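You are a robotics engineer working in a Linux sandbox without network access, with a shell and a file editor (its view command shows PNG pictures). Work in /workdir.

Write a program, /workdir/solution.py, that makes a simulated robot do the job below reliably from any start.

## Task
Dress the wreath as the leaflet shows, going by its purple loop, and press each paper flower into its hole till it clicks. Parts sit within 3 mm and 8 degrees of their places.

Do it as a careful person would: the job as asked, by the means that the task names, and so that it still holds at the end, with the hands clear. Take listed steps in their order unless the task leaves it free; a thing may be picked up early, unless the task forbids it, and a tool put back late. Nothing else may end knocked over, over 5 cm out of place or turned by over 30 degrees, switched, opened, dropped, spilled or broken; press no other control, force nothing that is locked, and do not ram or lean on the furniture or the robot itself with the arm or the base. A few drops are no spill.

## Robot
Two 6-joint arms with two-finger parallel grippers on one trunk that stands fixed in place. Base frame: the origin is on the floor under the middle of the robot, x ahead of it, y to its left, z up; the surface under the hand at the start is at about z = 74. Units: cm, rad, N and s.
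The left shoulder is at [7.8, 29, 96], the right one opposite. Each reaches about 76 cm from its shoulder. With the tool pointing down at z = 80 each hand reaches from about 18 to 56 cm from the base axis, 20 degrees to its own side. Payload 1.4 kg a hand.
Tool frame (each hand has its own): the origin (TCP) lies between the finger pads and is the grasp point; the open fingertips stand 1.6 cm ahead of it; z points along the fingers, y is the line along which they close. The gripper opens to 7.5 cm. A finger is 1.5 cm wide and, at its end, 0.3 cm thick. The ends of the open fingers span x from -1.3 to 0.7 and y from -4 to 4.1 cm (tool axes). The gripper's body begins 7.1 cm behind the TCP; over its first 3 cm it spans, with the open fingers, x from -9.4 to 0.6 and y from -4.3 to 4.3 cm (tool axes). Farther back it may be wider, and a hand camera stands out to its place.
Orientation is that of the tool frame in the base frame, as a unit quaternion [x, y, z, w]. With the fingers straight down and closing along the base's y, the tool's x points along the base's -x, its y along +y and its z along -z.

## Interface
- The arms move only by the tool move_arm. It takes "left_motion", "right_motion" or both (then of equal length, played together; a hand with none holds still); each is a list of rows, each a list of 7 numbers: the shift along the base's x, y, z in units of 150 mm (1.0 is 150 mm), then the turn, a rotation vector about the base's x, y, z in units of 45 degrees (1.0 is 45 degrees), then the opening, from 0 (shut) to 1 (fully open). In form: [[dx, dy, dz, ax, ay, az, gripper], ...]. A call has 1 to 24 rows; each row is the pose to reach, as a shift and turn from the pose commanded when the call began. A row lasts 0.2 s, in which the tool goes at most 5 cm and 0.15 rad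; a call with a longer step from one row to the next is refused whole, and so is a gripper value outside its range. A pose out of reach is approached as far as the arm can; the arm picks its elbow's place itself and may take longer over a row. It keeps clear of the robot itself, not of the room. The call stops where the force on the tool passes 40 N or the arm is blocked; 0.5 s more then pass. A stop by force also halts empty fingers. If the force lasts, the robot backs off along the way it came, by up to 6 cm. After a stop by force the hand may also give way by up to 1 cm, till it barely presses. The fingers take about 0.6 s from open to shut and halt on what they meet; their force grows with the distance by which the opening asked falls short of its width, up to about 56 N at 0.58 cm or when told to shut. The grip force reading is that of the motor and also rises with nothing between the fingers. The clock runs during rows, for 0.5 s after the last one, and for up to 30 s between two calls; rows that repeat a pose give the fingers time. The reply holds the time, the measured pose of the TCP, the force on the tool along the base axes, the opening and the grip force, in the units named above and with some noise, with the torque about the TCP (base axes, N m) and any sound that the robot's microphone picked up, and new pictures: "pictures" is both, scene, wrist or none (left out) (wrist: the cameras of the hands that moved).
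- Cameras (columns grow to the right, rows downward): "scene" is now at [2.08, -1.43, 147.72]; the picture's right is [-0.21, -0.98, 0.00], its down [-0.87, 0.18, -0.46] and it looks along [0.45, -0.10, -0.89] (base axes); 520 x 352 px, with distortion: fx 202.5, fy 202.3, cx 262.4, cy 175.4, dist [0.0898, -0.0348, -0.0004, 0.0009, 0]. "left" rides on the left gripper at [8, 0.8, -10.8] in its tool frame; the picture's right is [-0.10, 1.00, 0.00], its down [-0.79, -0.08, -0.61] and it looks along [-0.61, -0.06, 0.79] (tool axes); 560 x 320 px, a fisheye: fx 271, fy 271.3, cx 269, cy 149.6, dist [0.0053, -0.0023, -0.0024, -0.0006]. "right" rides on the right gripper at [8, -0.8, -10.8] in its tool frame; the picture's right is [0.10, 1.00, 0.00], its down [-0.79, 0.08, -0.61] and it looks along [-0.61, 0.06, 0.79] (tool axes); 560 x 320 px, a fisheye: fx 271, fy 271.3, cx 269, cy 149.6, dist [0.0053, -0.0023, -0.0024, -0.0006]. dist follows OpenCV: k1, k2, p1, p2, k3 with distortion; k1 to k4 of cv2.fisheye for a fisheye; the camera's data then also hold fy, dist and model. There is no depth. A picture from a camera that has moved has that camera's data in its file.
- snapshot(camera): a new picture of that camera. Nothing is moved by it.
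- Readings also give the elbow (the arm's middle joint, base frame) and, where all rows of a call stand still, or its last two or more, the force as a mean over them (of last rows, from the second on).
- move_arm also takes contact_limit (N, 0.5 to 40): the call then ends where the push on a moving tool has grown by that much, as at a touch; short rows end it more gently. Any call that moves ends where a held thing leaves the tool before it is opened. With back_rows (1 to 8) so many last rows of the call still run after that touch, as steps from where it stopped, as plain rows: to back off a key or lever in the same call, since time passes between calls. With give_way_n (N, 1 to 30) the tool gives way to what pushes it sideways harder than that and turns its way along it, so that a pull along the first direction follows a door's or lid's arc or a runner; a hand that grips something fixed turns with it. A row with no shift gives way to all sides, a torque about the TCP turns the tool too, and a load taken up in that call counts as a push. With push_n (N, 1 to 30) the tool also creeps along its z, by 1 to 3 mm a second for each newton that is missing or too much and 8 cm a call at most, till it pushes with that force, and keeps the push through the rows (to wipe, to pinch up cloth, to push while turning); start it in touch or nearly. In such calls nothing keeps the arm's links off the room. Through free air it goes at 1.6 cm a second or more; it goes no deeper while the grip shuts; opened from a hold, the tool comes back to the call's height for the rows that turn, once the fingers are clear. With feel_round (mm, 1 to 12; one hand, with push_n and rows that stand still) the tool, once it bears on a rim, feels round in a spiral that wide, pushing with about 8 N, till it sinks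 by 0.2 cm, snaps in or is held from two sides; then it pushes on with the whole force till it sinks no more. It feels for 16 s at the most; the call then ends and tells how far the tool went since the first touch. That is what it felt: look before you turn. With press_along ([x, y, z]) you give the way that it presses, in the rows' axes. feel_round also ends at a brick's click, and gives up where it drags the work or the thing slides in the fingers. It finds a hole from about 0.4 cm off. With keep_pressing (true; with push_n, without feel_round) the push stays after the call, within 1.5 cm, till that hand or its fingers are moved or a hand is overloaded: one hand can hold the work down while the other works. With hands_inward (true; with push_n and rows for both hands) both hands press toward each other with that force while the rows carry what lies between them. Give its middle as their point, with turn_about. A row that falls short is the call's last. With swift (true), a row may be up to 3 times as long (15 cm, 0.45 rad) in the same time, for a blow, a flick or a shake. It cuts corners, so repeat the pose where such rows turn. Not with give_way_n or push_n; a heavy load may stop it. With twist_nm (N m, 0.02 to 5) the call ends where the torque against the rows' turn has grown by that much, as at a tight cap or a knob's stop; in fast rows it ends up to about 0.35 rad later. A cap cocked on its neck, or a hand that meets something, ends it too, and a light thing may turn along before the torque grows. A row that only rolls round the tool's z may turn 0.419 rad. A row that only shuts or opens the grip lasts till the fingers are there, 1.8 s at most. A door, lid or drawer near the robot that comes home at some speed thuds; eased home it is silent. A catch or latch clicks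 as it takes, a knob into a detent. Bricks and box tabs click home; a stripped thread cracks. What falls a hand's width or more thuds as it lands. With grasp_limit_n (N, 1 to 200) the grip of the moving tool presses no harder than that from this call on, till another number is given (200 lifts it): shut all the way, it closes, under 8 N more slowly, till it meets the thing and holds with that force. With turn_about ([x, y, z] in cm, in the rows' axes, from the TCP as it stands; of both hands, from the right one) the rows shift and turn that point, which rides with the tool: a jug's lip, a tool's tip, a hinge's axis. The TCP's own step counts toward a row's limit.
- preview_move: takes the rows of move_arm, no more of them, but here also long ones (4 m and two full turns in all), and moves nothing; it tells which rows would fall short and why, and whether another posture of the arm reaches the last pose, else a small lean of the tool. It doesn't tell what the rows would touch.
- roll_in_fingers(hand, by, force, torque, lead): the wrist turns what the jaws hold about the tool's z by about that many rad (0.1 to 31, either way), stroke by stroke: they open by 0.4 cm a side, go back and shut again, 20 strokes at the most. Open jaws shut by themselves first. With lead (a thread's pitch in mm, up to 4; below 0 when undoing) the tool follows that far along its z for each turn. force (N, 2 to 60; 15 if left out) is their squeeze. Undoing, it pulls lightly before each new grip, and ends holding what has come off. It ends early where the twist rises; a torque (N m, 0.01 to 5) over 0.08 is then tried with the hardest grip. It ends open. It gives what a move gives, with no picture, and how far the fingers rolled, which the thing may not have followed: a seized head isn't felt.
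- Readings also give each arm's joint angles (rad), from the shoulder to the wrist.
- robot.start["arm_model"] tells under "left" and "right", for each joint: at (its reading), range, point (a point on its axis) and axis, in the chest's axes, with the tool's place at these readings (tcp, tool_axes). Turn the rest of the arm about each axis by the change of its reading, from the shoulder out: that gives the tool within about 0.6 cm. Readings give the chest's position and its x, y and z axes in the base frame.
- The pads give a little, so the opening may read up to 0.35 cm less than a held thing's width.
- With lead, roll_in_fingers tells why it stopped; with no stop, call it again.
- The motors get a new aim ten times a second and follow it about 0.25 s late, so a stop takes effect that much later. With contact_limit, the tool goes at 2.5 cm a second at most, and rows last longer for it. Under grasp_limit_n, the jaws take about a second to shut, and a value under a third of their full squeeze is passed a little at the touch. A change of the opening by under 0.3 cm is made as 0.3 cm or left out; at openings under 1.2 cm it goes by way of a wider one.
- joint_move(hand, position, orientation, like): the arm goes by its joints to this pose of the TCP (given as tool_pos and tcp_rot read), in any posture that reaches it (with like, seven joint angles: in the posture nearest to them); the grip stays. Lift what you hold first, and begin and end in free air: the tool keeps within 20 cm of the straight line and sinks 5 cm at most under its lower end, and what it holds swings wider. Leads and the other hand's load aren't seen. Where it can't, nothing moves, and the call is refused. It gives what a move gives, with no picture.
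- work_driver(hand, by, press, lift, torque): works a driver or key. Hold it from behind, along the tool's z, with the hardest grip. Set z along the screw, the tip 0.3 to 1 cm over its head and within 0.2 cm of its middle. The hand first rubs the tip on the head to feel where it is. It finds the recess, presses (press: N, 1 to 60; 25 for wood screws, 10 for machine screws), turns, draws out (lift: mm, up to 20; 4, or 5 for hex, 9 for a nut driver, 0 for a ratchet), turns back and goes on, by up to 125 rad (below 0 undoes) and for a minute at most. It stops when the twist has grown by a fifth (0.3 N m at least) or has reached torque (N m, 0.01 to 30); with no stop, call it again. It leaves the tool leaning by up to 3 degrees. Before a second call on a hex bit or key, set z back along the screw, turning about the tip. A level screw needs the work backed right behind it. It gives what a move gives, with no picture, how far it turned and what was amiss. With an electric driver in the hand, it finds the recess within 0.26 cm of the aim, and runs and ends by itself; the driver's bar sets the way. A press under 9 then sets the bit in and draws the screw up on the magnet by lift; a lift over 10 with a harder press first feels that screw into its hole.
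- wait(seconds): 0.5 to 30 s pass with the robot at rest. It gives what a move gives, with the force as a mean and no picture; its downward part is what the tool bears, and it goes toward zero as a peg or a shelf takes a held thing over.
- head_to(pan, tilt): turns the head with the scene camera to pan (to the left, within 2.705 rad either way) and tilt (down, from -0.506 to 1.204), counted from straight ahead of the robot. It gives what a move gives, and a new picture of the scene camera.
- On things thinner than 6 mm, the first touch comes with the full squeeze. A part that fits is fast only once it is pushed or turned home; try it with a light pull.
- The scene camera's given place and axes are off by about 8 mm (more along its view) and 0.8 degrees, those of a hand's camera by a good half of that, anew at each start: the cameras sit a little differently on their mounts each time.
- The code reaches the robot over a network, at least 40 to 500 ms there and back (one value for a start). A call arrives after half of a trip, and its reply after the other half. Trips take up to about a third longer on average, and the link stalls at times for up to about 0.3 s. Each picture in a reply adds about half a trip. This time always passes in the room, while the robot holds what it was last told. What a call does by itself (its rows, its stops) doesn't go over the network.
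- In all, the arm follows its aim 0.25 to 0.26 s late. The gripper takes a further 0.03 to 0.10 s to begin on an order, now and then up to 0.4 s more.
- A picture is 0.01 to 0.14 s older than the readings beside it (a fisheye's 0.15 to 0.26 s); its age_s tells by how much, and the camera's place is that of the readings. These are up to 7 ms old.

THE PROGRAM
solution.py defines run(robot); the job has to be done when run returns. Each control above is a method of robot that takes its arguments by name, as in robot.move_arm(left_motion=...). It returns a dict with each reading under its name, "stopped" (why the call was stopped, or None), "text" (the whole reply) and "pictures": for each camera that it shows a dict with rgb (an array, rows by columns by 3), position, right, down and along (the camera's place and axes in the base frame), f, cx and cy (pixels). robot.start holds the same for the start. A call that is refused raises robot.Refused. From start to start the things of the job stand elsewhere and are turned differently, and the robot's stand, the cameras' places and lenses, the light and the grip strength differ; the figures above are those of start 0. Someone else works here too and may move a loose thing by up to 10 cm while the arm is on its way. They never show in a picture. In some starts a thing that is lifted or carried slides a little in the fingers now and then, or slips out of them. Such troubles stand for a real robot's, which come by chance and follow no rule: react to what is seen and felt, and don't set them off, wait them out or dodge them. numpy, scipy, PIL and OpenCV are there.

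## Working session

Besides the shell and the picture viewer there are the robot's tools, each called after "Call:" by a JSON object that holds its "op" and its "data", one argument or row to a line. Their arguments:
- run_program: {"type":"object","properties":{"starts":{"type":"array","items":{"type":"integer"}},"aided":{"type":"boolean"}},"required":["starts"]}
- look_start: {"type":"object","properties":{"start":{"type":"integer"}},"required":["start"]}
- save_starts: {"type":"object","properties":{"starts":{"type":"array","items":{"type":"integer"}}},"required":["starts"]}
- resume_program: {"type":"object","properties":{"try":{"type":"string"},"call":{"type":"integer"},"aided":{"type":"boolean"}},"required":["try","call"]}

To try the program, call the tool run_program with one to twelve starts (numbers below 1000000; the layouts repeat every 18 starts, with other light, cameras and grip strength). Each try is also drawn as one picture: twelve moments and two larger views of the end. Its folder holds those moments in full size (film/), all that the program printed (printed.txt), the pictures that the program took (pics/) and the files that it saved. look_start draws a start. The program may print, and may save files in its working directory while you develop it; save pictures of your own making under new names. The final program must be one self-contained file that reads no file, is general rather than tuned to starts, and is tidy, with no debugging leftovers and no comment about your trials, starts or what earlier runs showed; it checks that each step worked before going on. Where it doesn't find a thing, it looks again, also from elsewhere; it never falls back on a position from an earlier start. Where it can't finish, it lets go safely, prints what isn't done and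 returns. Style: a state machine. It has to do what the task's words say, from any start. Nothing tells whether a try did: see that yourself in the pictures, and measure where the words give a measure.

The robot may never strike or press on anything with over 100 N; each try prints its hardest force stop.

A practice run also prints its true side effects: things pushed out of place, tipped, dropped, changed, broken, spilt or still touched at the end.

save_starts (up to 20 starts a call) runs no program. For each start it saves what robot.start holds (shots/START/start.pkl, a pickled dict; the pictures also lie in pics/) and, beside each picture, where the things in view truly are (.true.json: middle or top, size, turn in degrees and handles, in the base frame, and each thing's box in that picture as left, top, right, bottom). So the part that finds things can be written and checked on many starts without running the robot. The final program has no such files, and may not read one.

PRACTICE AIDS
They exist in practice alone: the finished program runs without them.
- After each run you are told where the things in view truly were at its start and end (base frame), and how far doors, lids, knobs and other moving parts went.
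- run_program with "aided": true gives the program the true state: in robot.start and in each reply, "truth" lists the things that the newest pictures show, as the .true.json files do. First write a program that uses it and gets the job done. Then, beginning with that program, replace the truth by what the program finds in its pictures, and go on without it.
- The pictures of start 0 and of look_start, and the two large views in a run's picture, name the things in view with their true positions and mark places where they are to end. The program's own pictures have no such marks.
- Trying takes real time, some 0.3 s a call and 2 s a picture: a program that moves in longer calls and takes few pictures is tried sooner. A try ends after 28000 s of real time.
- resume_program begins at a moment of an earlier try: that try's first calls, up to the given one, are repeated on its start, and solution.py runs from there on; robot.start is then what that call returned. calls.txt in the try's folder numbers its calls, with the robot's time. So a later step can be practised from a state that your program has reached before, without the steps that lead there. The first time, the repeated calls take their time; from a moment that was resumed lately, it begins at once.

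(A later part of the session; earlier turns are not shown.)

Call:
{"op": "run_program", "data": {
  "starts": [18,19,20,21,22,24,25,26,27,31,32,35],
  "aided": true
}}

```text
start 18: the program ran to its end; ended at 1815 s after 892 calls; force stops 0; side effects: none; picture: runs/019_start18/film.png
truly, at the start (base frame, cm): leafy wreath ring middle [39.1, -11.9, 75.2], turned -88.0 degrees; peony head middle [55.8, 21.3, 76.5], turned 144.0 degrees; rose head middle [49.1, -53.8, 75.2], turned 94.0 degrees; chrysanthemum head middle [62.0, -38.5, 76.2], turned 137.0 degrees; hydrangea head middle [30.1, 27.7, 76.6], turned -4.0 degrees; rose head middle [23.8, -55.2, 75.2], turned -127.0 degrees; rose head middle [39.2, 27.5, 75.2], turned -9.0 degrees; peony head middle [48.7, -33.1, 76.5], turned -136.0 degrees; chrysanthemum head middle [20.1, 8.4, 76.2], turned -178.0 degrees; rose head middle [33.3, 19.7, 77.1], turned -90.0 degrees; hydrangea head middle [52.2, -47.0, 76.6], turned 178.0 degrees; rose head middle [19.3, -43.3, 75.2], turned -95.0 degrees; chrysanthemum head middle [56.0, 12.2, 76.2], turned -117.0 degrees; peony head middle [32.5, -55.5, 76.5], turned -72.0 degrees; rose head middle [22.4, 22.1, 76.2], turned 170.0 degrees; chrysanthemum head middle [42.6, 8.5, 76.2], turned 31.0 degrees
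truly, at the end (base frame, cm): leafy wreath ring middle [39.2, -11.9, 75.2], turned -88.0 degrees; peony head middle [34.3, 18.7, 77.7], turned -57.0 degrees; rose head middle [43.9, -21.2, 76.8], turned -118.0 degrees; chrysanthemum head middle [31.2, -20.4, 76.7], turned 23.0 degrees; hydrangea head middle [35.2, -22.5, 77.1], turned -31.0 degrees; rose head middle [39.7, -22.8, 76.8], turned -137.0 degrees; rose head middle [43.2, -2.5, 76.8], turned 124.0 degrees; peony head middle [27.4, -12.5, 77.0], turned 46.0 degrees; chrysanthemum head middle [48.8, -13.9, 76.7], turned 32.0 degrees; rose head middle [48.6, -9.4, 76.8], turned 108.0 degrees; hydrangea head middle [46.6, -5.4, 77.1], turned -112.0 degrees; rose head middle [28.5, -16.8, 76.8], turned -105.0 degrees; chrysanthemum head middle [34.9, 26.2, 75.4], turned 23.0 degrees; peony head middle [47.1, -18.1, 77.0], turned 20.0 degrees; rose head middle [30.6, -4.3, 76.8], turned 72.0 degrees; chrysanthemum head middle [38.9, -1.3, 76.7], turned 72.0 degrees
Not done: holes [9, 11], counted clockwise from the loop.

start 19: the program ran to its end; ended at 2222 s after 1038 calls; force stops 0; side effects: none; picture: runs/019_start19/film.png
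truly, at the start (base frame, cm): leafy wreath ring middle [39.6, -2.4, 75.2], turned 88.0 degrees; peony head middle [23.0, 42.2, 76.5], turned -149.0 degrees; rose head middle [33.3, -30.7, 77.1], turned -90.0 degrees; chrysanthemum head middle [20.9, -23.0, 76.2], turned 24.0 degrees; hydrangea head middle [40.1, 43.5, 76.6], turned -96.0 degrees; rose head middle [34.8, -42.3, 75.2], turned -102.0 degrees; rose head middle [37.0, 17.6, 75.2], turned -164.0 degrees; peony head middle [61.7, -36.3, 76.5], turned 16.0 degrees; chrysanthemum head middle [46.3, 19.6, 76.2], turned -4.0 degrees; rose head middle [24.4, 20.5, 75.2], turned 72.0 degrees; hydrangea head middle [44.8, -41.3, 76.6], turned 22.0 degrees; rose head middle [24.7, -37.0, 75.2], turned 45.0 degrees; chrysanthemum head middle [63.1, 37.2, 76.2], turned 177.0 degrees; peony head middle [58.8, -25.9, 76.5], turned 136.0 degrees; rose head middle [33.8, 47.7, 75.2], turned 70.0 degrees; chrysanthemum head middle [55.8, 38.6, 76.2], turned 140.0 degrees
truly, at the end (base frame, cm): leafy wreath ring middle [48.2, -27.5, 76.8], turned -117.0 degrees; peony head middle [52.2, -36.4, 79.7], turned 160.0 degrees; rose head middle [27.1, -25.8, 75.2], turned -170.0 degrees; chrysanthemum head middle [41.9, -51.7, 75.4], turned -34.0 degrees; hydrangea head middle [39.7, -34.6, 79.5], turned 78.0 degrees; rose head middle [44.4, -16.6, 77.1], turned 48.0 degrees; rose head middle [36.5, -26.5, 78.2], turned -39.0 degrees; peony head middle [37.6, -22.2, 77.9], turned -108.0 degrees; chrysanthemum head middle [37.2, -30.9, 78.6], turned 179.0 degrees; rose head middle [43.5, -37.0, 79.6], turned -50.0 degrees; hydrangea head middle [57.9, -25.1, 78.5], turned -77.0 degrees; rose head middle [35.8, -39.1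, 77.4], turned -173.0 degrees; chrysanthemum head middle [53.0, -17.9, 77.2], turned -52.0 degrees; peony head middle [48.8, -16.3, 77.2], turned -111.0 degrees; rose head middle [29.8, -49.7, 75.2], turned 104.0 degrees; chrysanthemum head middle [55.7, -33.6, 79.1], turned -140.0 degrees
Not done: holes [3, 9, 13, 15], counted clockwise from the loop.

start 20: the program ran to its end; ended at 2102 s after 911 calls; force stops 0; side effects: none; picture: runs/019_start20/film.png
truly, at the start (base frame, cm): leafy wreath ring middle [45.2, -2.8, 75.2], turned -94.0 degrees; peony head middle [30.9, 22.3, 77.3], turned -90.0 degrees; rose head middle [56.6, -33.6, 76.2], turned 16.0 degrees; chrysanthemum head middle [72.8, -38.3, 76.2], turned -4.0 degrees; hydrangea head middle [62.2, 18.9, 76.6], turned -176.0 degrees; rose head middle [37.2, -41.2, 76.3], turned -101.0 degrees; rose head middle [38.3, 22.3, 77.1], turned -90.0 degrees; peony head middle [24.3, -32.1, 76.5], turned 175.0 degrees; chrysanthemum head middle [33.9, 41.2, 76.2], turned -122.0 degrees; rose head middle [25.2, 21.8, 75.2], turned -25.0 degrees; hydrangea head middle [29.0, -44.1, 76.6], turned -86.0 degrees; rose head middle [36.2, -24.0, 75.2], turned 35.0 degrees; chrysanthemum head middle [65.5, 25.3, 76.2], turned -170.0 degrees; peony head middle [49.4, -43.6, 76.5], turned 33.0 degrees; rose head middle [55.3, 35.6, 75.2], turned -11.0 degrees; chrysanthemum head middle [53.0, 42.3, 76.2], turned 85.0 degrees
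truly, at the end (base frame, cm): leafy wreath ring middle [45.1, -2.8, 75.2], turned -94.0 degrees; peony head middle [41.5, 7.7, 77.0], turned -169.0 degrees; rose head middle [33.9, -6.4, 76.8], turned 106.0 degrees; chrysanthemum head middle [77.3, -33.7, 76.2], turned -89.0 degrees; hydrangea head middle [53.3, 2.9, 77.1], turned 108.0 degrees; rose head middle [44.4, -13.6, 76.8], turned -163.0 degrees; rose head middle [50.2, 6.1, 76.8], turned -113.0 degrees; peony head middle [52.3, -9.8, 77.0], turned -70.0 degrees; chrysanthemum head middle [46.0, 7.8, 76.7], turned -124.0 degrees; rose head middle [54.8, -1.4, 76.8], turned -138.0 degrees; hydrangea head middle [40.0, -12.8, 77.1], turned 7.0 degrees; rose head middle [48.8, -12.5, 76.8], turned -28.0 degrees; chrysanthemum head middle [34.6, 2.3, 76.7], turned 113.0 degrees; peony head middle [33.3, -2.0, 77.0], turned 45.0 degrees; rose head middle [37.5, 5.7, 76.8], turned 103.0 degrees; chrysanthemum head middle [36.3, -10.3, 76.7], turned 84.0 degrees
Not done: holes [1], counted clockwise from the loop.

start 21: the program ran to its end; ended at 1786 s after 853 calls; force stops 0; side effects: none; picture: runs/019_start21/film.png
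truly, at the start (base frame, cm): leafy wreath ring middle [43.5, 7.1, 75.2], turned -90.0 degrees; peony head middle [25.5, 29.3, 76.5], turned 165.0 degrees; rose head middle [27.4, -33.6, 75.2], turned 96.0 degrees; chrysanthemum head middle [51.0, -32.5, 76.2], turned -129.0 degrees; hydrangea head middle [40.2, 52.8, 76.6], turned -50.0 degrees; rose head middle [24.0, -20.7, 76.3], turned -177.0 degrees; rose head middle [34.1, 26.1, 75.2], turned -78.0 degrees; peony head middle [37.6, -12.2, 75.5], turned -60.0 degrees; chrysanthemum head middle [61.1, 28.1, 76.2], turned 28.0 degrees; rose head middle [38.0, 45.3, 75.2], turned 9.0 degrees; hydrangea head middle [40.1, -28.6, 75.6], turned 180.0 degrees; rose head middle [36.6, -38.4, 75.2], turned 99.0 degrees; chrysanthemum head middle [45.1, 48.6, 76.2], turned 116.0 degrees; peony head middle [61.6, -18.0, 76.5], turned 68.0 degrees; rose head middle [25.7, 40.1, 75.2], turned -119.0 degrees; chrysanthemum head middle [51.7, 23.6, 76.2], turned -29.0 degrees
truly, at the end (base frame, cm): leafy wreath ring middle [43.3, 7.4, 75.2], turned -89.0 degrees; peony head middle [38.9, 17.6, 77.0], turned -147.0 degrees; rose head middle [47.8, -2.0, 76.8], turned -145.0 degrees; chrysanthemum head middle [32.4, 11.6, 76.7], turned 17.0 degrees; hydrangea head middle [51.0, 13.7, 77.1], turned 164.0 degrees; rose head middle [43.5, -3.4, 76.8], turned -73.0 degrees; rose head middle [47.6, 16.7, 76.8], turned 168.0 degrees; peony head middle [51.1, 1.1, 77.0], turned -80.0 degrees; chrysanthemum head middle [43.3, 18.1, 76.7], turned 72.0 degrees; rose head middle [35.0, 15.3, 76.8], turned -145.0 degrees; hydrangea head middle [39.1, -3.0, 77.1], turned -66.0 degrees; rose head middle [32.5, 2.8, 76.8], turned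 -111.0 degrees; chrysanthemum head middle [35.1, -0.8, 76.7], turned 170.0 degrees; peony head middle [38.5, -24.1, 77.7], turned 179.0 degrees; rose head middle [52.8, 9.7, 76.8], turned -174.0 degrees; chrysanthemum head middle [52.9, 5.2, 76.7], turned 125.0 degrees
Not done: holes [8], counted clockwise from the loop.

start 22: the program ran to its end; ended at 1992 s after 950 calls; force stops 0; side effects: none; picture: runs/019_start22/film.png
truly, at the start (base frame, cm): leafy wreath ring middle [43.8, -4.1, 75.2], turned 2.0 degrees; peony head middle [71.8, 22.8, 76.5], turned -41.0 degrees; rose head middle [39.2, -50.2, 75.2], turned -104.0 degrees; chrysanthemum head middle [67.8, -36.9, 76.2], turned 25.0 degrees; hydrangea head middle [58.1, 24.7, 77.4], turned -90.0 degrees; rose head middle [31.3, -41.7, 75.2], turned -4.0 degrees; rose head middle [36.4, 33.9, 75.2], turned 76.0 degrees; peony head middle [29.4, -28.6, 76.5], turned 140.0 degrees; chrysanthemum head middle [30.2, 20.6, 76.2], turned -91.0 degrees; rose head middle [43.3, 24.7, 77.1], turned -90.0 degrees; hydrangea head middle [61.3, -37.3, 76.6], turned -91.0 degrees; rose head middle [66.6, -26.5, 75.2], turned -21.0 degrees; chrysanthemum head middle [54.2, 35.6, 76.2], turned -12.0 degrees; peony head middle [50.2, -52.1, 76.5], turned -138.0 degrees; rose head middle [63.2, 2.4, 75.2], turned -94.0 degrees; chrysanthemum head middle [43.7, 34.1, 76.2], turned -19.0 degrees
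truly, at the end (base frame, cm): leafy wreath ring middle [43.5, -4.0, 75.2], turned 3.0 degrees; peony head middle [49.6, 4.1, 77.0], turned -39.0 degrees; rose head middle [48.5, -14.6, 76.8], turned -146.0 degrees; chrysanthemum head middle [41.8, -37.6, 77.6], turned -68.0 degrees; hydrangea head middle [36.9, 3.5, 77.1], turned 28.0 degrees; rose head middle [54.3, -3.3, 76.8], turned -136.0 degrees; rose head middle [52.7, 0.9, 76.8], turned 133.0 degrees; peony head middle [44.2, -15.8, 77.0], turned 71.0 degrees; chrysanthemum head middle [45.4, 5.7, 76.7], turned -76.0 degrees; rose head middle [40.9, 5.5, 76.8], turned -132.0 degrees; hydrangea head middle [54.1, -7.8, 77.1], turned -72.0 degrees; rose head middle [34.1, 0.0, 76.8], turned -86.0 degrees; chrysanthemum head middle [39.7, -15.0, 76.7], turned -131.0 degrees; peony head middle [33.6, -8.8, 77.0], turned -122.0 degrees; rose head middle [36.0, -12.6, 76.8], turned 133.0 degrees; chrysanthemum head middle [32.9, -4.3, 76.7], turned -17.0 degrees
Not done: holes [6], counted clockwise from the loop.

start 24: the program ran to its end; ended at 1610 s after 755 calls; force stops 0; side effects: none; picture: runs/019_start24/film.png
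truly, at the start (base frame, cm): leafy wreath ring middle [51.6, 1.9, 75.2], turned -88.0 degrees; peony head middle [29.7, 22.3, 76.5], turned 167.0 degrees; rose head middle [28.4, -24.8, 75.2], turned -162.0 degrees; chrysanthemum head middle [72.4, -38.6, 76.2], turned 82.0 degrees; hydrangea head middle [67.4, 34.6, 76.6], turned -114.0 degrees; rose head middle [29.8, -13.2, 75.2], turned -118.0 degrees; rose head middle [36.5, 33.3, 76.2], turned 133.0 degrees; peony head middle [59.3, -46.2, 76.5], turned -105.0 degrees; chrysanthemum head middle [62.9, 25.9, 76.2], turned 106.0 degrees; rose head middle [43.5, 41.7, 75.2], turned 16.0 degrees; hydrangea head middle [42.8, -47.7, 76.6], turned -57.0 degrees; rose head middle [50.6, -18.6, 75.2], turned 63.0 degrees; chrysanthemum head middle [30.4, 15.5, 76.2], turned 82.0 degrees; peony head middle [64.8, -19.5, 76.5], turned -2.0 degrees; rose head middle [29.2, 30.5, 75.2], turned -2.0 degrees; chrysanthemum head middle [50.7, 22.3, 77.0], turned -90.0 degrees
truly, at the end (base frame, cm): leafy wreath ring middle [51.7, 1.6, 75.2], turned -86.0 degrees; peony head middle [46.7, 11.5, 77.0], turned -117.0 degrees; rose head middle [56.7, -7.5, 76.8], turned -149.0 degrees; chrysanthemum head middle [61.4, -0.1, 76.7], turned 148.0 degrees; hydrangea head middle [59.0, 8.4, 77.1], turned 149.0 degrees; rose head middle [52.5, -9.2, 76.8], turned -166.0 degrees; rose head middle [55.5, 11.1, 76.8], turned 116.0 degrees; peony head middle [45.6, -31.8, 77.7], turned 170.0 degrees; chrysanthemum head middle [46.3, 37.6, 75.4], turned -161.0 degrees; rose head middle [43.0, 9.0, 76.8], turned -176.0 degrees; hydrangea head middle [48.0, -9.0, 77.1], turned 47.0 degrees; rose head middle [41.1, -3.5, 76.8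], turned -136.0 degrees; chrysanthemum head middle [51.1, 12.3, 76.7], turned 179.0 degrees; peony head middle [59.8, -4.3, 77.0], turned 62.0 degrees; rose head middle [61.1, 4.4, 76.8], turned 149.0 degrees; chrysanthemum head middle [40.6, 5.2, 76.7], turned -39.0 degrees
Not done: holes [6, 8], counted clockwise from the loop.

start 25: the program ran to its end; ended at 1897 s after 859 calls; force stops 0; side effects: none; picture: runs/019_start25/film.png
truly, at the start (base frame, cm): leafy wreath ring middle [47.6, -17.9, 75.2], turned -86.0 degrees; peony head middle [36.3, 26.0, 76.5], turned 107.0 degrees; rose head middle [56.4, -60.2, 75.2], turned -70.0 degrees; chrysanthemum head middle [40.6, -40.3, 77.0], turned 110.0 degrees; hydrangea head middle [66.8, 12.8, 76.6], turned -57.0 degrees; rose head middle [57.1, -39.5, 76.2], turned 52.0 degrees; rose head middle [47.0, 3.7, 76.2], turned -115.0 degrees; peony head middle [69.5, -46.6, 76.5], turned 5.0 degrees; chrysanthemum head middle [62.2, 3.4, 76.2], turned 116.0 degrees; rose head middle [28.8, 2.5, 75.2], turned -174.0 degrees; hydrangea head middle [40.2, -63.5, 76.6], turned -143.0 degrees; rose head middle [30.7, -46.2, 75.2], turned 118.0 degrees; chrysanthemum head middle [43.7, 20.8, 76.2], turned -179.0 degrees; peony head middle [68.8, -55.4, 76.5], turned 145.0 degrees; rose head middle [30.2, 14.7, 75.2], turned -120.0 degrees; chrysanthemum head middle [52.0, 25.8, 76.2], turned -15.0 degrees
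truly, at the end (base frame, cm): leafy wreath ring middle [47.5, -17.8, 75.2], turned -86.0 degrees; peony head middle [35.7, -18.7, 77.0], turned 72.0 degrees; rose head middle [51.2, -8.3, 76.8], turned -152.0 degrees; chrysanthemum head middle [57.2, -19.5, 76.7], turned 69.0 degrees; hydrangea head middle [43.0, 12.7, 77.8], turned -91.0 degrees; rose head middle [56.9, -15.0, 76.8], turned 122.0 degrees; rose head middle [36.9, -23.0, 76.8], turned -120.0 degrees; peony head middle [55.6, -23.7, 77.0], turned 93.0 degrees; chrysanthemum head middle [41.1, 20.9, 75.4], turned 162.0 degrees; rose head middle [48.3, -28.6, 76.8], turned 170.0 degrees; hydrangea head middle [43.9, -28.4, 77.1], turned -41.0 degrees; rose head middle [52.5, -26.9, 76.8], turned -139.0 degrees; chrysanthemum head middle [46.9, -7.2, 76.7], turned 89.0 degrees; peony head middle [40.5, -49.6, 77.7], turned 158.0 degrees; rose head middle [38.7, -10.5, 76.8], turned 132.0 degrees; chrysanthemum head middle [50.9, 13.8, 77.6], turned 102.0 degrees
Not done: holes [6, 9, 11, 14], counted clockwise from the loop.

start 26: the program ran to its end; ended at 1638 s after 721 calls; force stops 0; side effects: none; picture: runs/019_start26/film.png
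truly, at the start (base frame, cm): leafy wreath ring middle [49.1, 5.3, 75.2], turned -95.0 degrees; peony head middle [29.4, 29.1, 76.5], turned -92.0 degrees; rose head middle [29.6, -27.3, 75.2], turned -106.0 degrees; chrysanthemum head middle [48.7, -16.0, 76.2], turned 8.0 degrees; hydrangea head middle [51.6, 45.3, 76.6], turned 79.0 degrees; rose head middle [33.6, -37.1, 76.3], turned -89.0 degrees; rose head middle [43.4, 27.0, 77.1], turned -92.0 degrees; peony head middle [43.9, -40.1, 76.5], turned -147.0 degrees; chrysanthemum head middle [58.2, 26.6, 77.0], turned -92.0 degrees; rose head middle [42.0, 37.9, 76.2], turned 51.0 degrees; hydrangea head middle [64.8, -17.4, 76.6], turned 161.0 degrees; rose head middle [55.6, -40.7, 75.2], turned -1.0 degrees; chrysanthemum head middle [75.4, 22.1, 76.2], turned 65.0 degrees; peony head middle [32.9, -16.4, 76.5], turned 158.0 degrees; rose head middle [62.0, 34.8, 76.2], turned -32.0 degrees; chrysanthemum head middle [31.1, 46.7, 76.2], turned 8.0 degrees
truly, at the end (base frame, cm): leafy wreath ring middle [49.0, 5.3, 75.2], turned -95.0 degrees; peony head middle [45.5, 15.8, 77.0], turned -52.0 degrees; rose head middle [52.6, -4.5, 76.8], turned -131.0 degrees; chrysanthemum head middle [40.1, -2.1, 76.7], turned -65.0 degrees; hydrangea head middle [57.2, 10.9, 77.1], turned -79.0 degrees; rose head middle [48.2, -5.5, 76.8], turned 159.0 degrees; rose head middle [54.1, 14.2, 76.8], turned -139.0 degrees; peony head middle [41.9, -26.9, 77.7], turned -155.0 degrees; chrysanthemum head middle [38.5, 10.5, 76.7], turned -139.0 degrees; rose head middle [41.4, 13.9, 76.8], turned -127.0 degrees; hydrangea head middle [43.8, -4.7, 77.1], turned 171.0 degrees; rose head middle [37.8, 1.7, 76.8],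 turned -86.0 degrees; chrysanthemum head middle [45.3, 33.5, 77.6], turned 61.0 degrees; peony head middle [56.1, -1.8, 77.0], turned 73.0 degrees; rose head middle [58.7, 6.6, 76.8], turned 173.0 degrees; chrysanthemum head middle [50.0, 15.9, 76.7], turned -105.0 degrees
Not done: holes [1, 8], counted clockwise from the loop.

start 27: the program ran to its end; ended at 1804 s after 829 calls; force stops 0; side effects: none; picture: runs/019_start27/film.png
truly, at the start (base frame, cm): leafy wreath ring middle [48.5, -12.9, 75.2], turned -90.0 degrees; peony head middle [30.1, 19.5, 76.5], turned -180.0 degrees; rose head middle [32.3, -33.8, 75.2], turned 73.0 degrees; chrysanthemum head middle [45.8, -54.1, 76.2], turned -163.0 degrees; hydrangea head middle [71.9, 18.0, 76.6], turned -129.0 degrees; rose head middle [29.7, -42.7, 75.2], turned -125.0 degrees; rose head middle [53.3, 5.6, 75.2], turned -106.0 degrees; peony head middle [53.6, -54.1, 76.5], turned 173.0 degrees; chrysanthemum head middle [42.6, 9.0, 76.2], turned -95.0 degrees; rose head middle [64.0, 11.4, 75.2], turned 58.0 degrees; hydrangea head middle [54.9, -37.9, 77.4], turned 120.0 degrees; rose head middle [48.8, -33.5, 75.2], turned 16.0 degrees; chrysanthemum head middle [49.1, 19.9, 77.0], turned -91.0 degrees; peony head middle [36.1, -53.7, 76.5], turned -46.0 degrees; rose head middle [34.4, 31.5, 75.2], turned -1.0 degrees; chrysanthemum head middle [63.7, 30.2, 76.2], turned -97.0 degrees
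truly, at the end (base frame, cm): leafy wreath ring middle [48.1, -13.0, 75.2], turned -91.0 degrees; peony head middle [44.0, -2.7, 77.0], turned -120.0 degrees; rose head middle [52.3, -22.5, 76.8], turned -130.0 degrees; chrysanthemum head middle [57.6, -15.5, 76.7], turned -8.0 degrees; hydrangea head middle [39.5, 16.3, 77.8], turned -155.0 degrees; rose head middle [48.0, -23.8, 76.8], turned -172.0 degrees; rose head middle [37.1, -17.2, 76.8], turned 128.0 degrees; peony head middle [55.7, -19.6, 77.0], turned -74.0 degrees; chrysanthemum head middle [48.4, -2.3, 76.7], turned -32.0 degrees; rose head middle [57.7, -11.0, 76.8], turned 88.0 degrees; hydrangea head middle [43.5, -23.3, 77.1], turned 134.0 degrees; rose head middle [52.7, -3.8, 76.8], turned -62.0 degrees; chrysanthemum head middle [37.3, -8.5, 76.7], turned -52.0 degrees; peony head middle [44.7, -44.5, 77.7], turned -93.0 degrees; rose head middle [40.0, -4.9, 76.8], turned 133.0 degrees; chrysanthemum head middle [39.7, -20.9, 76.7], turned -111.0 degrees
Not done: holes [8, 14], counted clockwise from the loop.

start 31: the program ran to its end; ended at 2396 s after 975 calls; force stops 0; side effects: wreath red0 is still touched; picture: runs/019_start31/film.png
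truly, at the start (base frame, cm): leafy wreath ring middle [39.7, 7.2, 75.2], turned -90.0 degrees; peony head middle [44.6, 45.0, 76.5], turned 179.0 degrees; rose head middle [43.5, -34.8, 75.2], turned -105.0 degrees; chrysanthemum head middle [20.1, -18.1, 76.2], turned 67.0 degrees; hydrangea head middle [44.8, 34.8, 77.4], turned -99.0 degrees; rose head middle [17.9, -9.5, 75.2], turned -91.0 degrees; rose head middle [53.2, 35.6, 75.2], turned -166.0 degrees; peony head middle [30.4, -33.0, 76.5], turned 76.0 degrees; chrysanthemum head middle [24.8, 18.9, 76.1], turned 121.0 degrees; rose head middle [35.1, 45.7, 75.2], turned 159.0 degrees; hydrangea head middle [48.1, -25.7, 77.4], turned -90.0 degrees; rose head middle [32.0, -14.7, 76.2], turned 132.0 degrees; chrysanthemum head middle [37.5, 35.9, 77.0], turned -99.0 degrees; peony head middle [55.0, -15.8, 76.5], turned 40.0 degrees; rose head middle [22.0, 44.7, 75.2], turned -75.0 degrees; chrysanthemum head middle [62.6, 42.0, 76.2], turned 126.0 degrees
truly, at the end (base frame, cm): leafy wreath ring middle [39.2, 8.0, 75.2], turned -91.0 degrees; peony head middle [35.1, 18.2, 77.0], turned -171.0 degrees; rose head middle [28.3, 3.7, 76.8], turned -64.0 degrees; chrysanthemum head middle [30.8, 0.0, 76.7], turned 13.0 degrees; hydrangea head middle [47.1, 14.1, 77.1], turned 136.0 degrees; rose head middle [43.8, 17.1, 76.8], turned 138.0 degrees; peony head middle [37.7, -24.0, 77.7], turned -151.0 degrees; chrysanthemum head middle [39.5, 18.6, 76.7], turned 126.0 degrees; rose head middle [31.1, 16.0, 76.8], turned -144.0 degrees; hydrangea head middle [34.7, -2.3, 77.1], turned -33.0 degrees; rose head middle [43.4, -1.6, 76.8], turned -160.0 degrees; chrysanthemum head middle [48.7, 5.4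, 76.7], turned -25.0 degrees; peony head middle [46.8, 1.4, 77.0], turned 125.0 degrees; rose head middle [48.8, 9.9, 76.8], turned 142.0 degrees; chrysanthemum head middle [28.4, 12.5, 76.7], turned -30.0 degrees; flower block middle [33.2, 32.8, 75.1], turned -99.0 degrees
Not done: holes [4, 8], counted clockwise from the loop.

start 32: the program ran to its end; ended at 2100 s after 994 calls; force stops 0; side effects: none; picture: runs/019_start32/film.png
truly, at the start (base frame, cm): leafy wreath ring middle [41.6, -3.6, 75.2], turned -89.0 degrees; peony head middle [21.5, 21.5, 76.5], turned 87.0 degrees; rose head middle [59.8, -38.5, 75.2], turned -177.0 degrees; chrysanthemum head middle [20.4, -21.6, 76.2], turned 100.0 degrees; hydrangea head middle [49.8, 36.5, 76.6], turned -52.0 degrees; rose head middle [20.4, -35.7, 76.3], turned 159.0 degrees; rose head middle [28.0, 15.0, 76.3], turned -99.0 degrees; peony head middle [23.2, -46.5, 76.5], turned -65.0 degrees; chrysanthemum head middle [60.6, 25.6, 76.2], turned 53.0 degrees; rose head middle [36.0, 39.3, 75.2], turned -92.0 degrees; hydrangea head middle [57.9, -27.2, 76.6], turned 47.0 degrees; rose head middle [52.8, -47.5, 75.2], turned 79.0 degrees; chrysanthemum head middle [42.7, 37.4, 76.2], turned -2.0 degrees; peony head middle [31.0, -42.1, 76.5], turned 177.0 degrees; rose head middle [29.8, 40.8, 75.2], turned 77.0 degrees; chrysanthemum head middle [47.0, 17.1, 76.2], turned 18.0 degrees
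truly, at the end (base frame, cm): leafy wreath ring middle [40.6, -3.7, 75.2], turned -87.0 degrees; peony head middle [35.7, 6.2, 77.0], turned 74.0 degrees; rose head middle [30.0, -8.8, 76.8], turned -138.0 degrees; chrysanthemum head middle [50.3, -5.5, 76.7], turned -20.0 degrees; hydrangea head middle [48.0, 3.0, 77.1], turned -93.0 degrees; rose head middle [41.3, -14.5, 76.8], turned 47.0 degrees; rose head middle [44.5, 5.8, 76.8], turned -25.0 degrees; peony head middle [48.7, -9.7, 77.0], turned 99.0 degrees; chrysanthemum head middle [36.9, 26.6, 77.6], turned -174.0 degrees; rose head middle [50.0, -1.0, 76.8], turned 101.0 degrees; hydrangea head middle [36.8, -14.3, 77.1], turned 122.0 degrees; rose head middle [45.5, -12.9, 76.8], turned -166.0 degrees; chrysanthemum head middle [32.8, -12.3, 76.7], turned -29.0 degrees; peony head middle [28.8, -4.5, 77.0], turned 144.0 degrees; rose head middle [31.9, 3.7, 76.8], turned 122.0 degrees; chrysanthemum head middle [40.1, 6.9, 76.7], turned 79.0 degrees
Not done: holes [9], counted clockwise from the loop.

start 35: the program ran to its end; ended at 2643 s after 1024 calls; force stops 0; side effects: none; picture: runs/019_start35/film.png
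truly, at the start (base frame, cm): leafy wreath ring middle [43.5, -12.9, 75.2], turned -90.0 degrees; peony head middle [39.0, 32.5, 76.5], turned -31.0 degrees; rose head middle [51.9, -32.0, 75.2], turned 180.0 degrees; chrysanthemum head middle [48.3, -52.9, 76.2], turned -165.0 degrees; hydrangea head middle [47.0, 25.2, 75.6], turned 42.0 degrees; rose head middle [25.7, -31.8, 75.2], turned 93.0 degrees; rose head middle [54.6, 6.2, 75.2], turned -164.0 degrees; peony head middle [35.6, -33.7, 76.5], turned -21.0 degrees; chrysanthemum head middle [24.4, 10.8, 76.2], turned 37.0 degrees; rose head middle [62.8, 5.7, 75.2], turned -62.0 degrees; hydrangea head middle [24.8, -42.4, 76.6], turned 17.0 degrees; rose head middle [66.3, -46.9, 75.2], turned -68.0 degrees; chrysanthemum head middle [48.9, 8.8, 76.2], turned 132.0 degrees; peony head middle [36.2, -55.7, 76.5], turned -27.0 degrees; rose head middle [30.7, 30.9, 75.2], turned 178.0 degrees; chrysanthemum head middle [33.8, 6.4, 76.2], turned -83.0 degrees
truly, at the end (base frame, cm): leafy wreath ring middle [43.7, -12.9, 75.2], turned -86.0 degrees; peony head middle [31.9, -13.8, 77.0], turned -103.0 degrees; rose head middle [48.6, -22.1, 76.8], turned -109.0 degrees; chrysanthemum head middle [47.5, -40.6, 77.6], turned -145.0 degrees; hydrangea head middle [51.0, -6.2, 77.1], turned -82.0 degrees; rose head middle [44.5, -23.7, 76.8], turned -164.0 degrees; rose head middle [54.6, 6.2, 75.2], turned -164.0 degrees; peony head middle [51.8, -18.9, 77.0], turned 106.0 degrees; chrysanthemum head middle [53.3, -14.7, 76.7], turned -110.0 degrees; rose head middle [66.3, 6.7, 75.2], turned 10.0 degrees; hydrangea head middle [40.0, -23.5, 77.1], turned 151.0 degrees; rose head middle [47.5, -3.4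, 76.8], turned -145.0 degrees; chrysanthemum head middle [32.5, -9.3, 76.7], turned -40.0 degrees; peony head middle [37.2, -41.3, 77.7], turned 9.0 degrees; rose head middle [35.0, -5.5, 76.8], turned 139.0 degrees; chrysanthemum head middle [43.1, -2.3, 76.7], turned -1.0 degrees
Not done: holes [6, 7, 11, 15], counted clockwise from the loop.
```

```bash
cd /workdir; python3 v/sum.py 019_start18,019_start20,019_start21,019_start22 | cut -c1-260
```

```text
== 019_start18 
44 I r white t63/t63@19,-42 Tr11.21 !body !body
58 I r white t63/t63@19,-42 Tr12.85 !body
71 I r red t63/t63@24,-54 Tr1.24 C(34,-6)(34,-4) TH3 +-0.65 ok !snap P21:-1.45t2
99 I r yellow t0/t0@20,9 Tr4.41 !body C(44,13)(43,12) TH0 --0.3 +-0.9 ok !snap P21:-1.4t0
138 I r blue t0/t0@52,-47 Tr0.36 C(33,1)(33,1) TH13 --0.6 +-1.0 ok !snap P21:-1.4t0
171 I l red t101/t102@21,22 Tr10.67 C(-124,-6) LAY
189 I l red t63/t64@31,38 Tl2.06 C(41,7)(42,8) TH9 +-0.75 ok !snap P21:-1.45t3
227 I r white t63/t63@49,-55 Tr4.47 C(38,18)(41,21) TH2 +-0.75 ok !snap P21:-1.45t0
258 I l red t0/t0@33,19 Tr1.52 C(37,1)(39,3) TH14 --0.05 --0.05 --0.05 --0.05 --0.25 +-1.15 ok !snap P21:-1.45t2
312 I r pink t0/t0@32,-56 Tr1.01 C(32,0)(33,3) TH1 -0.0 -0.0 +-1.1 ok !snap P21:-1.4t2
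349 I l white t63/t63@38,27 Tl6.95 C(-65,2) LAY
367 I l white t63/t64@41,30 Tl0.86 C(33,2)(31,0) TH12 +-0.75 ok !snap P21:-1.45t0
401 I l yellow t0/t0@42,8 Tl2.31 C(32,-1)(31,-2) TH11 --0.0 +-0.6 ok !snap P21:-1.4t0
448 I r pink t0/t0@48,-33 Tr0.84 C(32,-3)(31,0) TH7 -0.0 --0.6 +-1.1 ok P21:-1.4t5 !snap P26:-1.4t2
488 I l pink t0/t0@55,21 Tl1.53 C(23,1)(31,0) TH10 FINDW C(31,0)(31,-1) TH10 FINDW C(31,0)(31,-1) TH10 FINDW C(31,0)(32,-1) TH10 FINDW C(31,0)(32,-1) TH10 FINDW C(31,0)(31,-1) TH10 FINDW C(30,-3)(31,0) TH10 FINDW C(31,0)(31,0) TH10 FINDW C(32,0) LAY
570 I r yellow t0/t0@62,-39 Tr2.76 C(33,-13)(35,-13) TH5 FINDW C(34,-14)(36,-13) TH5 +-0.7 ok !snap P21:-1.4t0
614 I l yellow t0/t0@55,12 Tl3.34 C(30,9)(32,7) TH8 -0.8 -0.4 C(7,4)(7,4) TH8 --0.2 FINDW C(9,8)(5,4) TH8 FINDW C(2,5)(-5,5) TH8 FINDW C(-5,2) LAY
696 I l blue t56/t56@33,27 Tl3.02 C(32,-5)(32,-4) TH4 FINDW C(29,-6)(30,-5) TH4 FINDW C(29,-6)(29,-5) TH4 +-1.1 ok !snap P21:-1.4t1
748 I r white t63/t63@19,-42 Tr14.84 C(-54,58) LAY
766 I r white t63/t64@30,-45 Tr1.63 C(37,-3)(36,-1) TH6 FINDW C(34,-3)(36,-1) TH6 FINDW C(38,-2)(37,-1) TH6 +-0.75 ok !snap P21:-1.45t2
811 I l yellow t52/t52@42,17 Tl3.51 C(26,-6)(23,-8) TH8 FINDW C(21,-9)(22,-8) TH8 --0.0 C(-7,-12) LAY
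856 I l yellow t52/t52@39,13 Tl3.38 C(25,10)(23,10) TH8 FINDW C(25,9)(24,10) TH8 FINDW C(23,10) LAY
END seated 13 clock 1814.4
== 019_start20 
44 I r red t180/t180@37,-41 Tr11.97 C(139,0) LAY
62 I r red t63/t64@38,-42 Tr0.65 C(33,4)(30,6) TH3 +-0.85 ok !snap P21:-1.45t2
94 I r pink t0/t0@24,-32 Tr1.04 C(31,-3)(31,-4) TH1 --0.3 --0.6 +-1.2 ok !snap P21:-1.4t2
126 I l red t63/t63@24,22 Tr7.4
139 I l red t63/t64@27,24 Tl7.24 C(28,13)(28,7) TH14 --0.35 --0.75 +-1.25 ok !snap P21:-1.45t1
177 I l white t0/t0@38,22 Tl0.28 C(32,3)(32,2) TH12 +-0.85 ok !snap P21:-1.45t1
209 I l blue t0/t0@62,19 Tl0.84 C(33,-1)(30,0) TH13 --0.3 --0.3 +-1.2 ok !snap P21:-1.4t1
240 I r yellow t23/t0@72,-38
246 I r white t63/t63@36,-23 Tr1.47 C(40,9)(39,6) TH2 +-0.55 ok !snap P21:-1.45t1
278 I l yellow t0/t0@34,42 Tl1.82 C(33,-1)(32,1) TH11 --0.3 +-0.8 ok !snap P21:-1.4t0
310 I l yellow t0/t0@65,26 Tl1.85 C(33,0)(33,-3) TH8 +-0.6 ok !snap P21:-1.4t2
342 I l yellow t0/t0@53,42 Tl1.8 C(33,0)(30,-4) TH5 +-0.8 ok !snap P21:-1.4t0
380 I l pink t0/t0@31,22 Tl0.52 C(31,2)(30,6) TH10 --0.3 +-0.7 ok !snap P21:-1.4t1
414 I r blue t0/t0@29,-44 Tr1.43 C(23,-2)(23,-3) TH4 FINDW C(23,-3)(20,-1) TH4 -0.0 -0.4 FINDW C(21,-3)(21,-2) TH4 FINDW C(22,-2)(21,-1) TH4 +-0.9 ok !snap P21:-1.4t2
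479 I l red t63/t63@54,36 Tl4.97 C(26,24)(26,22) TH9 --0.05 --0.25 --0.95 +-1.15 ok !snap P21:-1.45t4
533 I r pink t0/t0@49,-44 Tr0.52 C(33,-1)(32,2) TH7 FINDW C(31,0)(31,2) TH7 FINDW C(31,0)(32,2) TH7 FINDW C(31,0)(32,2) TH7 FINDW C(31,0)(32,2) TH7 FINDW C(31,0)(32,2) TH7 FINDW C(31,0)(32,2) TH7 FINDW C(32,0)(32,2) TH7 FINDW C(31,0) LAY
615 I r white NOFIT
619 I r white t101/t102@57,-34 Tr9.55 C(111,-17) LAY
637 I l white t63/t64@39,23 Tl0.63 C(33,-4)(34,-3) TH6 --0.35 +-1.05 ok !snap P21:-1.45t1
672 I r yellow t0/t0@72,-38
678 I r yellow t0/t0@72,-38 Tr20.99 ghost yellow [ 72.4 -38.5 76.7] ? tries 4.75
694 I r yellow NOFIT
698 SWEEP
730 SWEEP
762 SWEEP
794 SWEEP
826 I r pink t56/t56@39,-34 Tr1.16 C(31,-4)(30,1) TH7 FINDW C(28,0)(29,3) TH7 FINDW C(28,0)(29,3) TH7 FINDW C(29,0)(30,1) TH7 FINDW C(29,0)(29,3) TH7 FINDW C(29,0)(30,2) TH7 FINDW C(29,0)(30,1) TH7 --0.5 +-1.1 ok !snap P21:-1.4t1
END seated 14 clock 2101.6
== 019_start21 
43 I l pink t0/t0@25,29 Tr0.73 C(31,-2)(31,-5) TH10 --0.5 +-1.0 ok !snap P21:-1.4t4
78 I l red t63/t63@26,41 Tl2.69 C(38,-12)(39,-16) TH14 +-0.85 ok !snap P21:-1.45t0
109 I r white t63/t63@27,-35 Tr0.67 C(32,0)(31,1) TH2 --0.25 --0.35 +-1.25 ok !snap P21:-1.45t1
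142 I l yellow t180/t180@45,48 Tl11.9 NOFIT
151 I l yellow t180/t180@45,49 Tl11.79 NOFIT
159 I l yellow t180/t180@51,24 Tl11.81 C(-126,0) LAY
177 I r yellow NOFIT
183 I l yellow t114/t113@43,6 Tr8.37 C(-65,-1) LAY
202 I l yellow t52/t52@43,6 Tl3.51 C(35,-3)(36,-4) TH0 --0.0 --0.0 --0.0 --0.0 --0.0 --0.2 --0.4 +-1.1 ok !snap P21:-1.4t2
274 I r pink t56/t56@37,-11 Tr1.24 C(31,2)(31,1) TH1 +-0.8 ok !snap P21:-1.4t1
304 I r red t180/t180@24,-21 Tl13.09 C(-128,-5) LAY
325 I r red t63/t64@32,-21 Tr0.64 C(34,1)(34,2) TH3 +-0.65 ok !snap P21:-1.45t0
360 I l blue t0/t0@40,53 Tl0.51 C(38,0)(37,0) TH13 +-0.6 ok !snap P21:-1.4t0
396 I l white t63/t63@34,27 Tl2.91 C(44,1)(43,1) TH12 FINDW C(43,0)(42,1) TH12 FINDW C(43,0)(42,1) TH12 FINDW C(42,0)(41,1) TH12 FINDW C(42,0)(42,1) TH12 FINDW C(42,0)(42,1) TH12 +-0.75 ok !snap P21:-1.45t1
467 I r blue t56/t56@40,-29 Tr1.14 C(32,6)(29,7) TH4 --0.5 +-1.0 ok !snap P21:-1.4t1
497 I r yellow t0/t0@51,-33 Tr1.76 C(34,4)(32,2) TH8 --0.1 --0.2 --0.3 +-0.7 ok !snap P21:-1.4t0
540 I l red t63/t63@36,45 Tl6.77 C(24,32)(20,34) TH9 FINDW C(21,34)(20,35) TH9 --0.75 +-1.15 ok !snap P21:-1.45t1
584 I l yellow NOFIT
590 I l yellow t0/t0@61,28 Tl2.59 C(36,-3)(37,-1) TH11 FINDW C(36,-3)(49,-4) TH5 --0.0 --0.0 --0.1 FINDW C(26,-5)(25,-1) TH11 --0.3 --0.7 +-1.3 ok !snap P21:-1.4t1
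663 I r white t63/t63@36,-40 Tr0.54 C(31,-1)(30,2) TH6 +-0.75 ok !snap P21:-1.45t0
697 I r pink t0/t0@61,-18 Tr1.14 C(33,1)(31,2) TH7 FINDW C(30,2)(32,3) TH7 FINDW C(30,2)(32,2) TH7 FINDW C(30,2)(31,2) TH7 FINDW C(30,2)(32,2) TH7 FINDW C(31,2)(30,2) TH7 FINDW C(30,1)(31,2) TH7 FINDW C(30,2)(32,2) TH7 FINDW C(30,2) LAY
779 I l yellow t180/t180@45,49 Tl13.76 C(-126,1) LAY
796 I l yellow NOFIT
800 I l yellow t114/t113@44,50 Tl10.32 C(-67,-4) LAY
818 I l yellow t52/t52@41,54 Tl5.16 C(21,1)(23,8) TH5 --0.7 +-1.1 ok !snap P21:-1.4t2
END seated 14 clock 1785.8
== 019_start22 
44 I r red t63/t63@30,-42 Tr6.63 C(-66,0) LAY
61 I r red t63/t64@38,-39 Tr0.61 C(34,4)(35,2) TH3 +-0.75 ok !snap P21:-1.45t0
90 I l white t63/t63@36,33 Tl1.42 C(38,0)(38,0) TH2 +-0.65 ok !snap P21:-1.45t2
129 I r blue t0/t0@61,-38 Tr0.8 C(32,6)(32,7) TH4 +-1.0 ok !snap P21:-1.4t2
162 I r pink t0/t0@29,-29 Tr0.48 C(30,3)(30,-1) TH7 --0.6 +-1.2 ok !snap P21:-1.4t0
195 I l yellow t0/t0@30,20 Tr2.46 C(23,-5)(26,-2) TH0 +-0.7 ok !snap P21:-1.4t0
228 I l pink t0/t0@72,23 Tl2.43
242 I l pink t0/t0@71,23 Tl2.34
257 I r white t63/t63@39,-49 Tr2.28 C(37,6)(40,4) TH6 --0.05 --0.35 +-1.25 ok !snap P21:-1.45t0
296 I r yellow t0/t0@68,-37 Tr2.79 C(38,-12)(36,-13) TH8 --0.1 C(13,-18)(14,-18) TH5 --0.1 --0.1 --0.1 C(6,-15)(-3,-15) TH5 --0.1 --0.1 --0.1 C(15,-8)(15,-9) TH5 --0.1 --0.1 --0.1 --0.1 --0.1 --0.1 --0.1 --0.1 --0.1 --0.1 --0.1 --0.1 --0.1 --0.1 LAY
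455 I l red t0/t0@43,25 Tl0.41 C(32,-1)(34,-5) TH14 +-0.65 ok !snap P21:-1.45t1
485 I l yellow t0/t0@44,34 Tl1.88 C(33,0)(34,1) TH11 +-0.8 ok !snap P21:-1.4t1
514 I l yellow t0/t0@54,36 Tl2.03 C(33,0)(37,3) TH8 -0.7 +-1.1 ok !snap P21:-1.4t1
559 I r pink t0/t0@50,-52 Tr0.58 C(32,2)(32,2) TH10 +-0.7 ok !snap P21:-1.4t2
589 I l blue t0/t0@58,24 Tl1.0 C(32,-4)(31,-5) TH13 +-1.0 ok !snap P21:-1.4t2
625 I r white t63/t63@65,-26 Tr5.33 C(23,30)(22,32) TH12 --0.05 +-0.95 ok !snap P21:-1.35t4
666 I r red NOFIT
672 I r red t63/t63@63,3
679 I l red t63/t63@63,4 Tl5.88 C(32,-25)(33,-29) TH9 --0.05 -0.05 -0.05 --0.05 -0.25 LAY
770 I l red t63/t64@43,18 Tl3.54 C(33,1)(32,0) TH9 +-1.25 ok !snap P21:-1.45t0
805 I l pink t56/t56@74,23 Tl10.69
819 I l pink t56/t56@76,22 Tl13.27
834 I l pink t56/t56@77,22 Tl13.56 C(116,3) LAY
855 I l pink t56/t56@48,22 Tl0.97 C(32,-3)(31,-2) TH1 FINDW C(31,-3)(31,-3) TH1 +-0.8 ok !snap P21:-1.4t2
899 I r yellow t52/t52@52,-34 Tr3.07 C(32,-5)(31,-9) TH5 FINDW C(32,-9)(32,-9) TH5 FINDW C(32,-8)(32,-10) TH5 FINDW C(32,-9)(31,-10) TH5 FINDW C(31,-7) LAY
END seated 14 clock 1991.5
```

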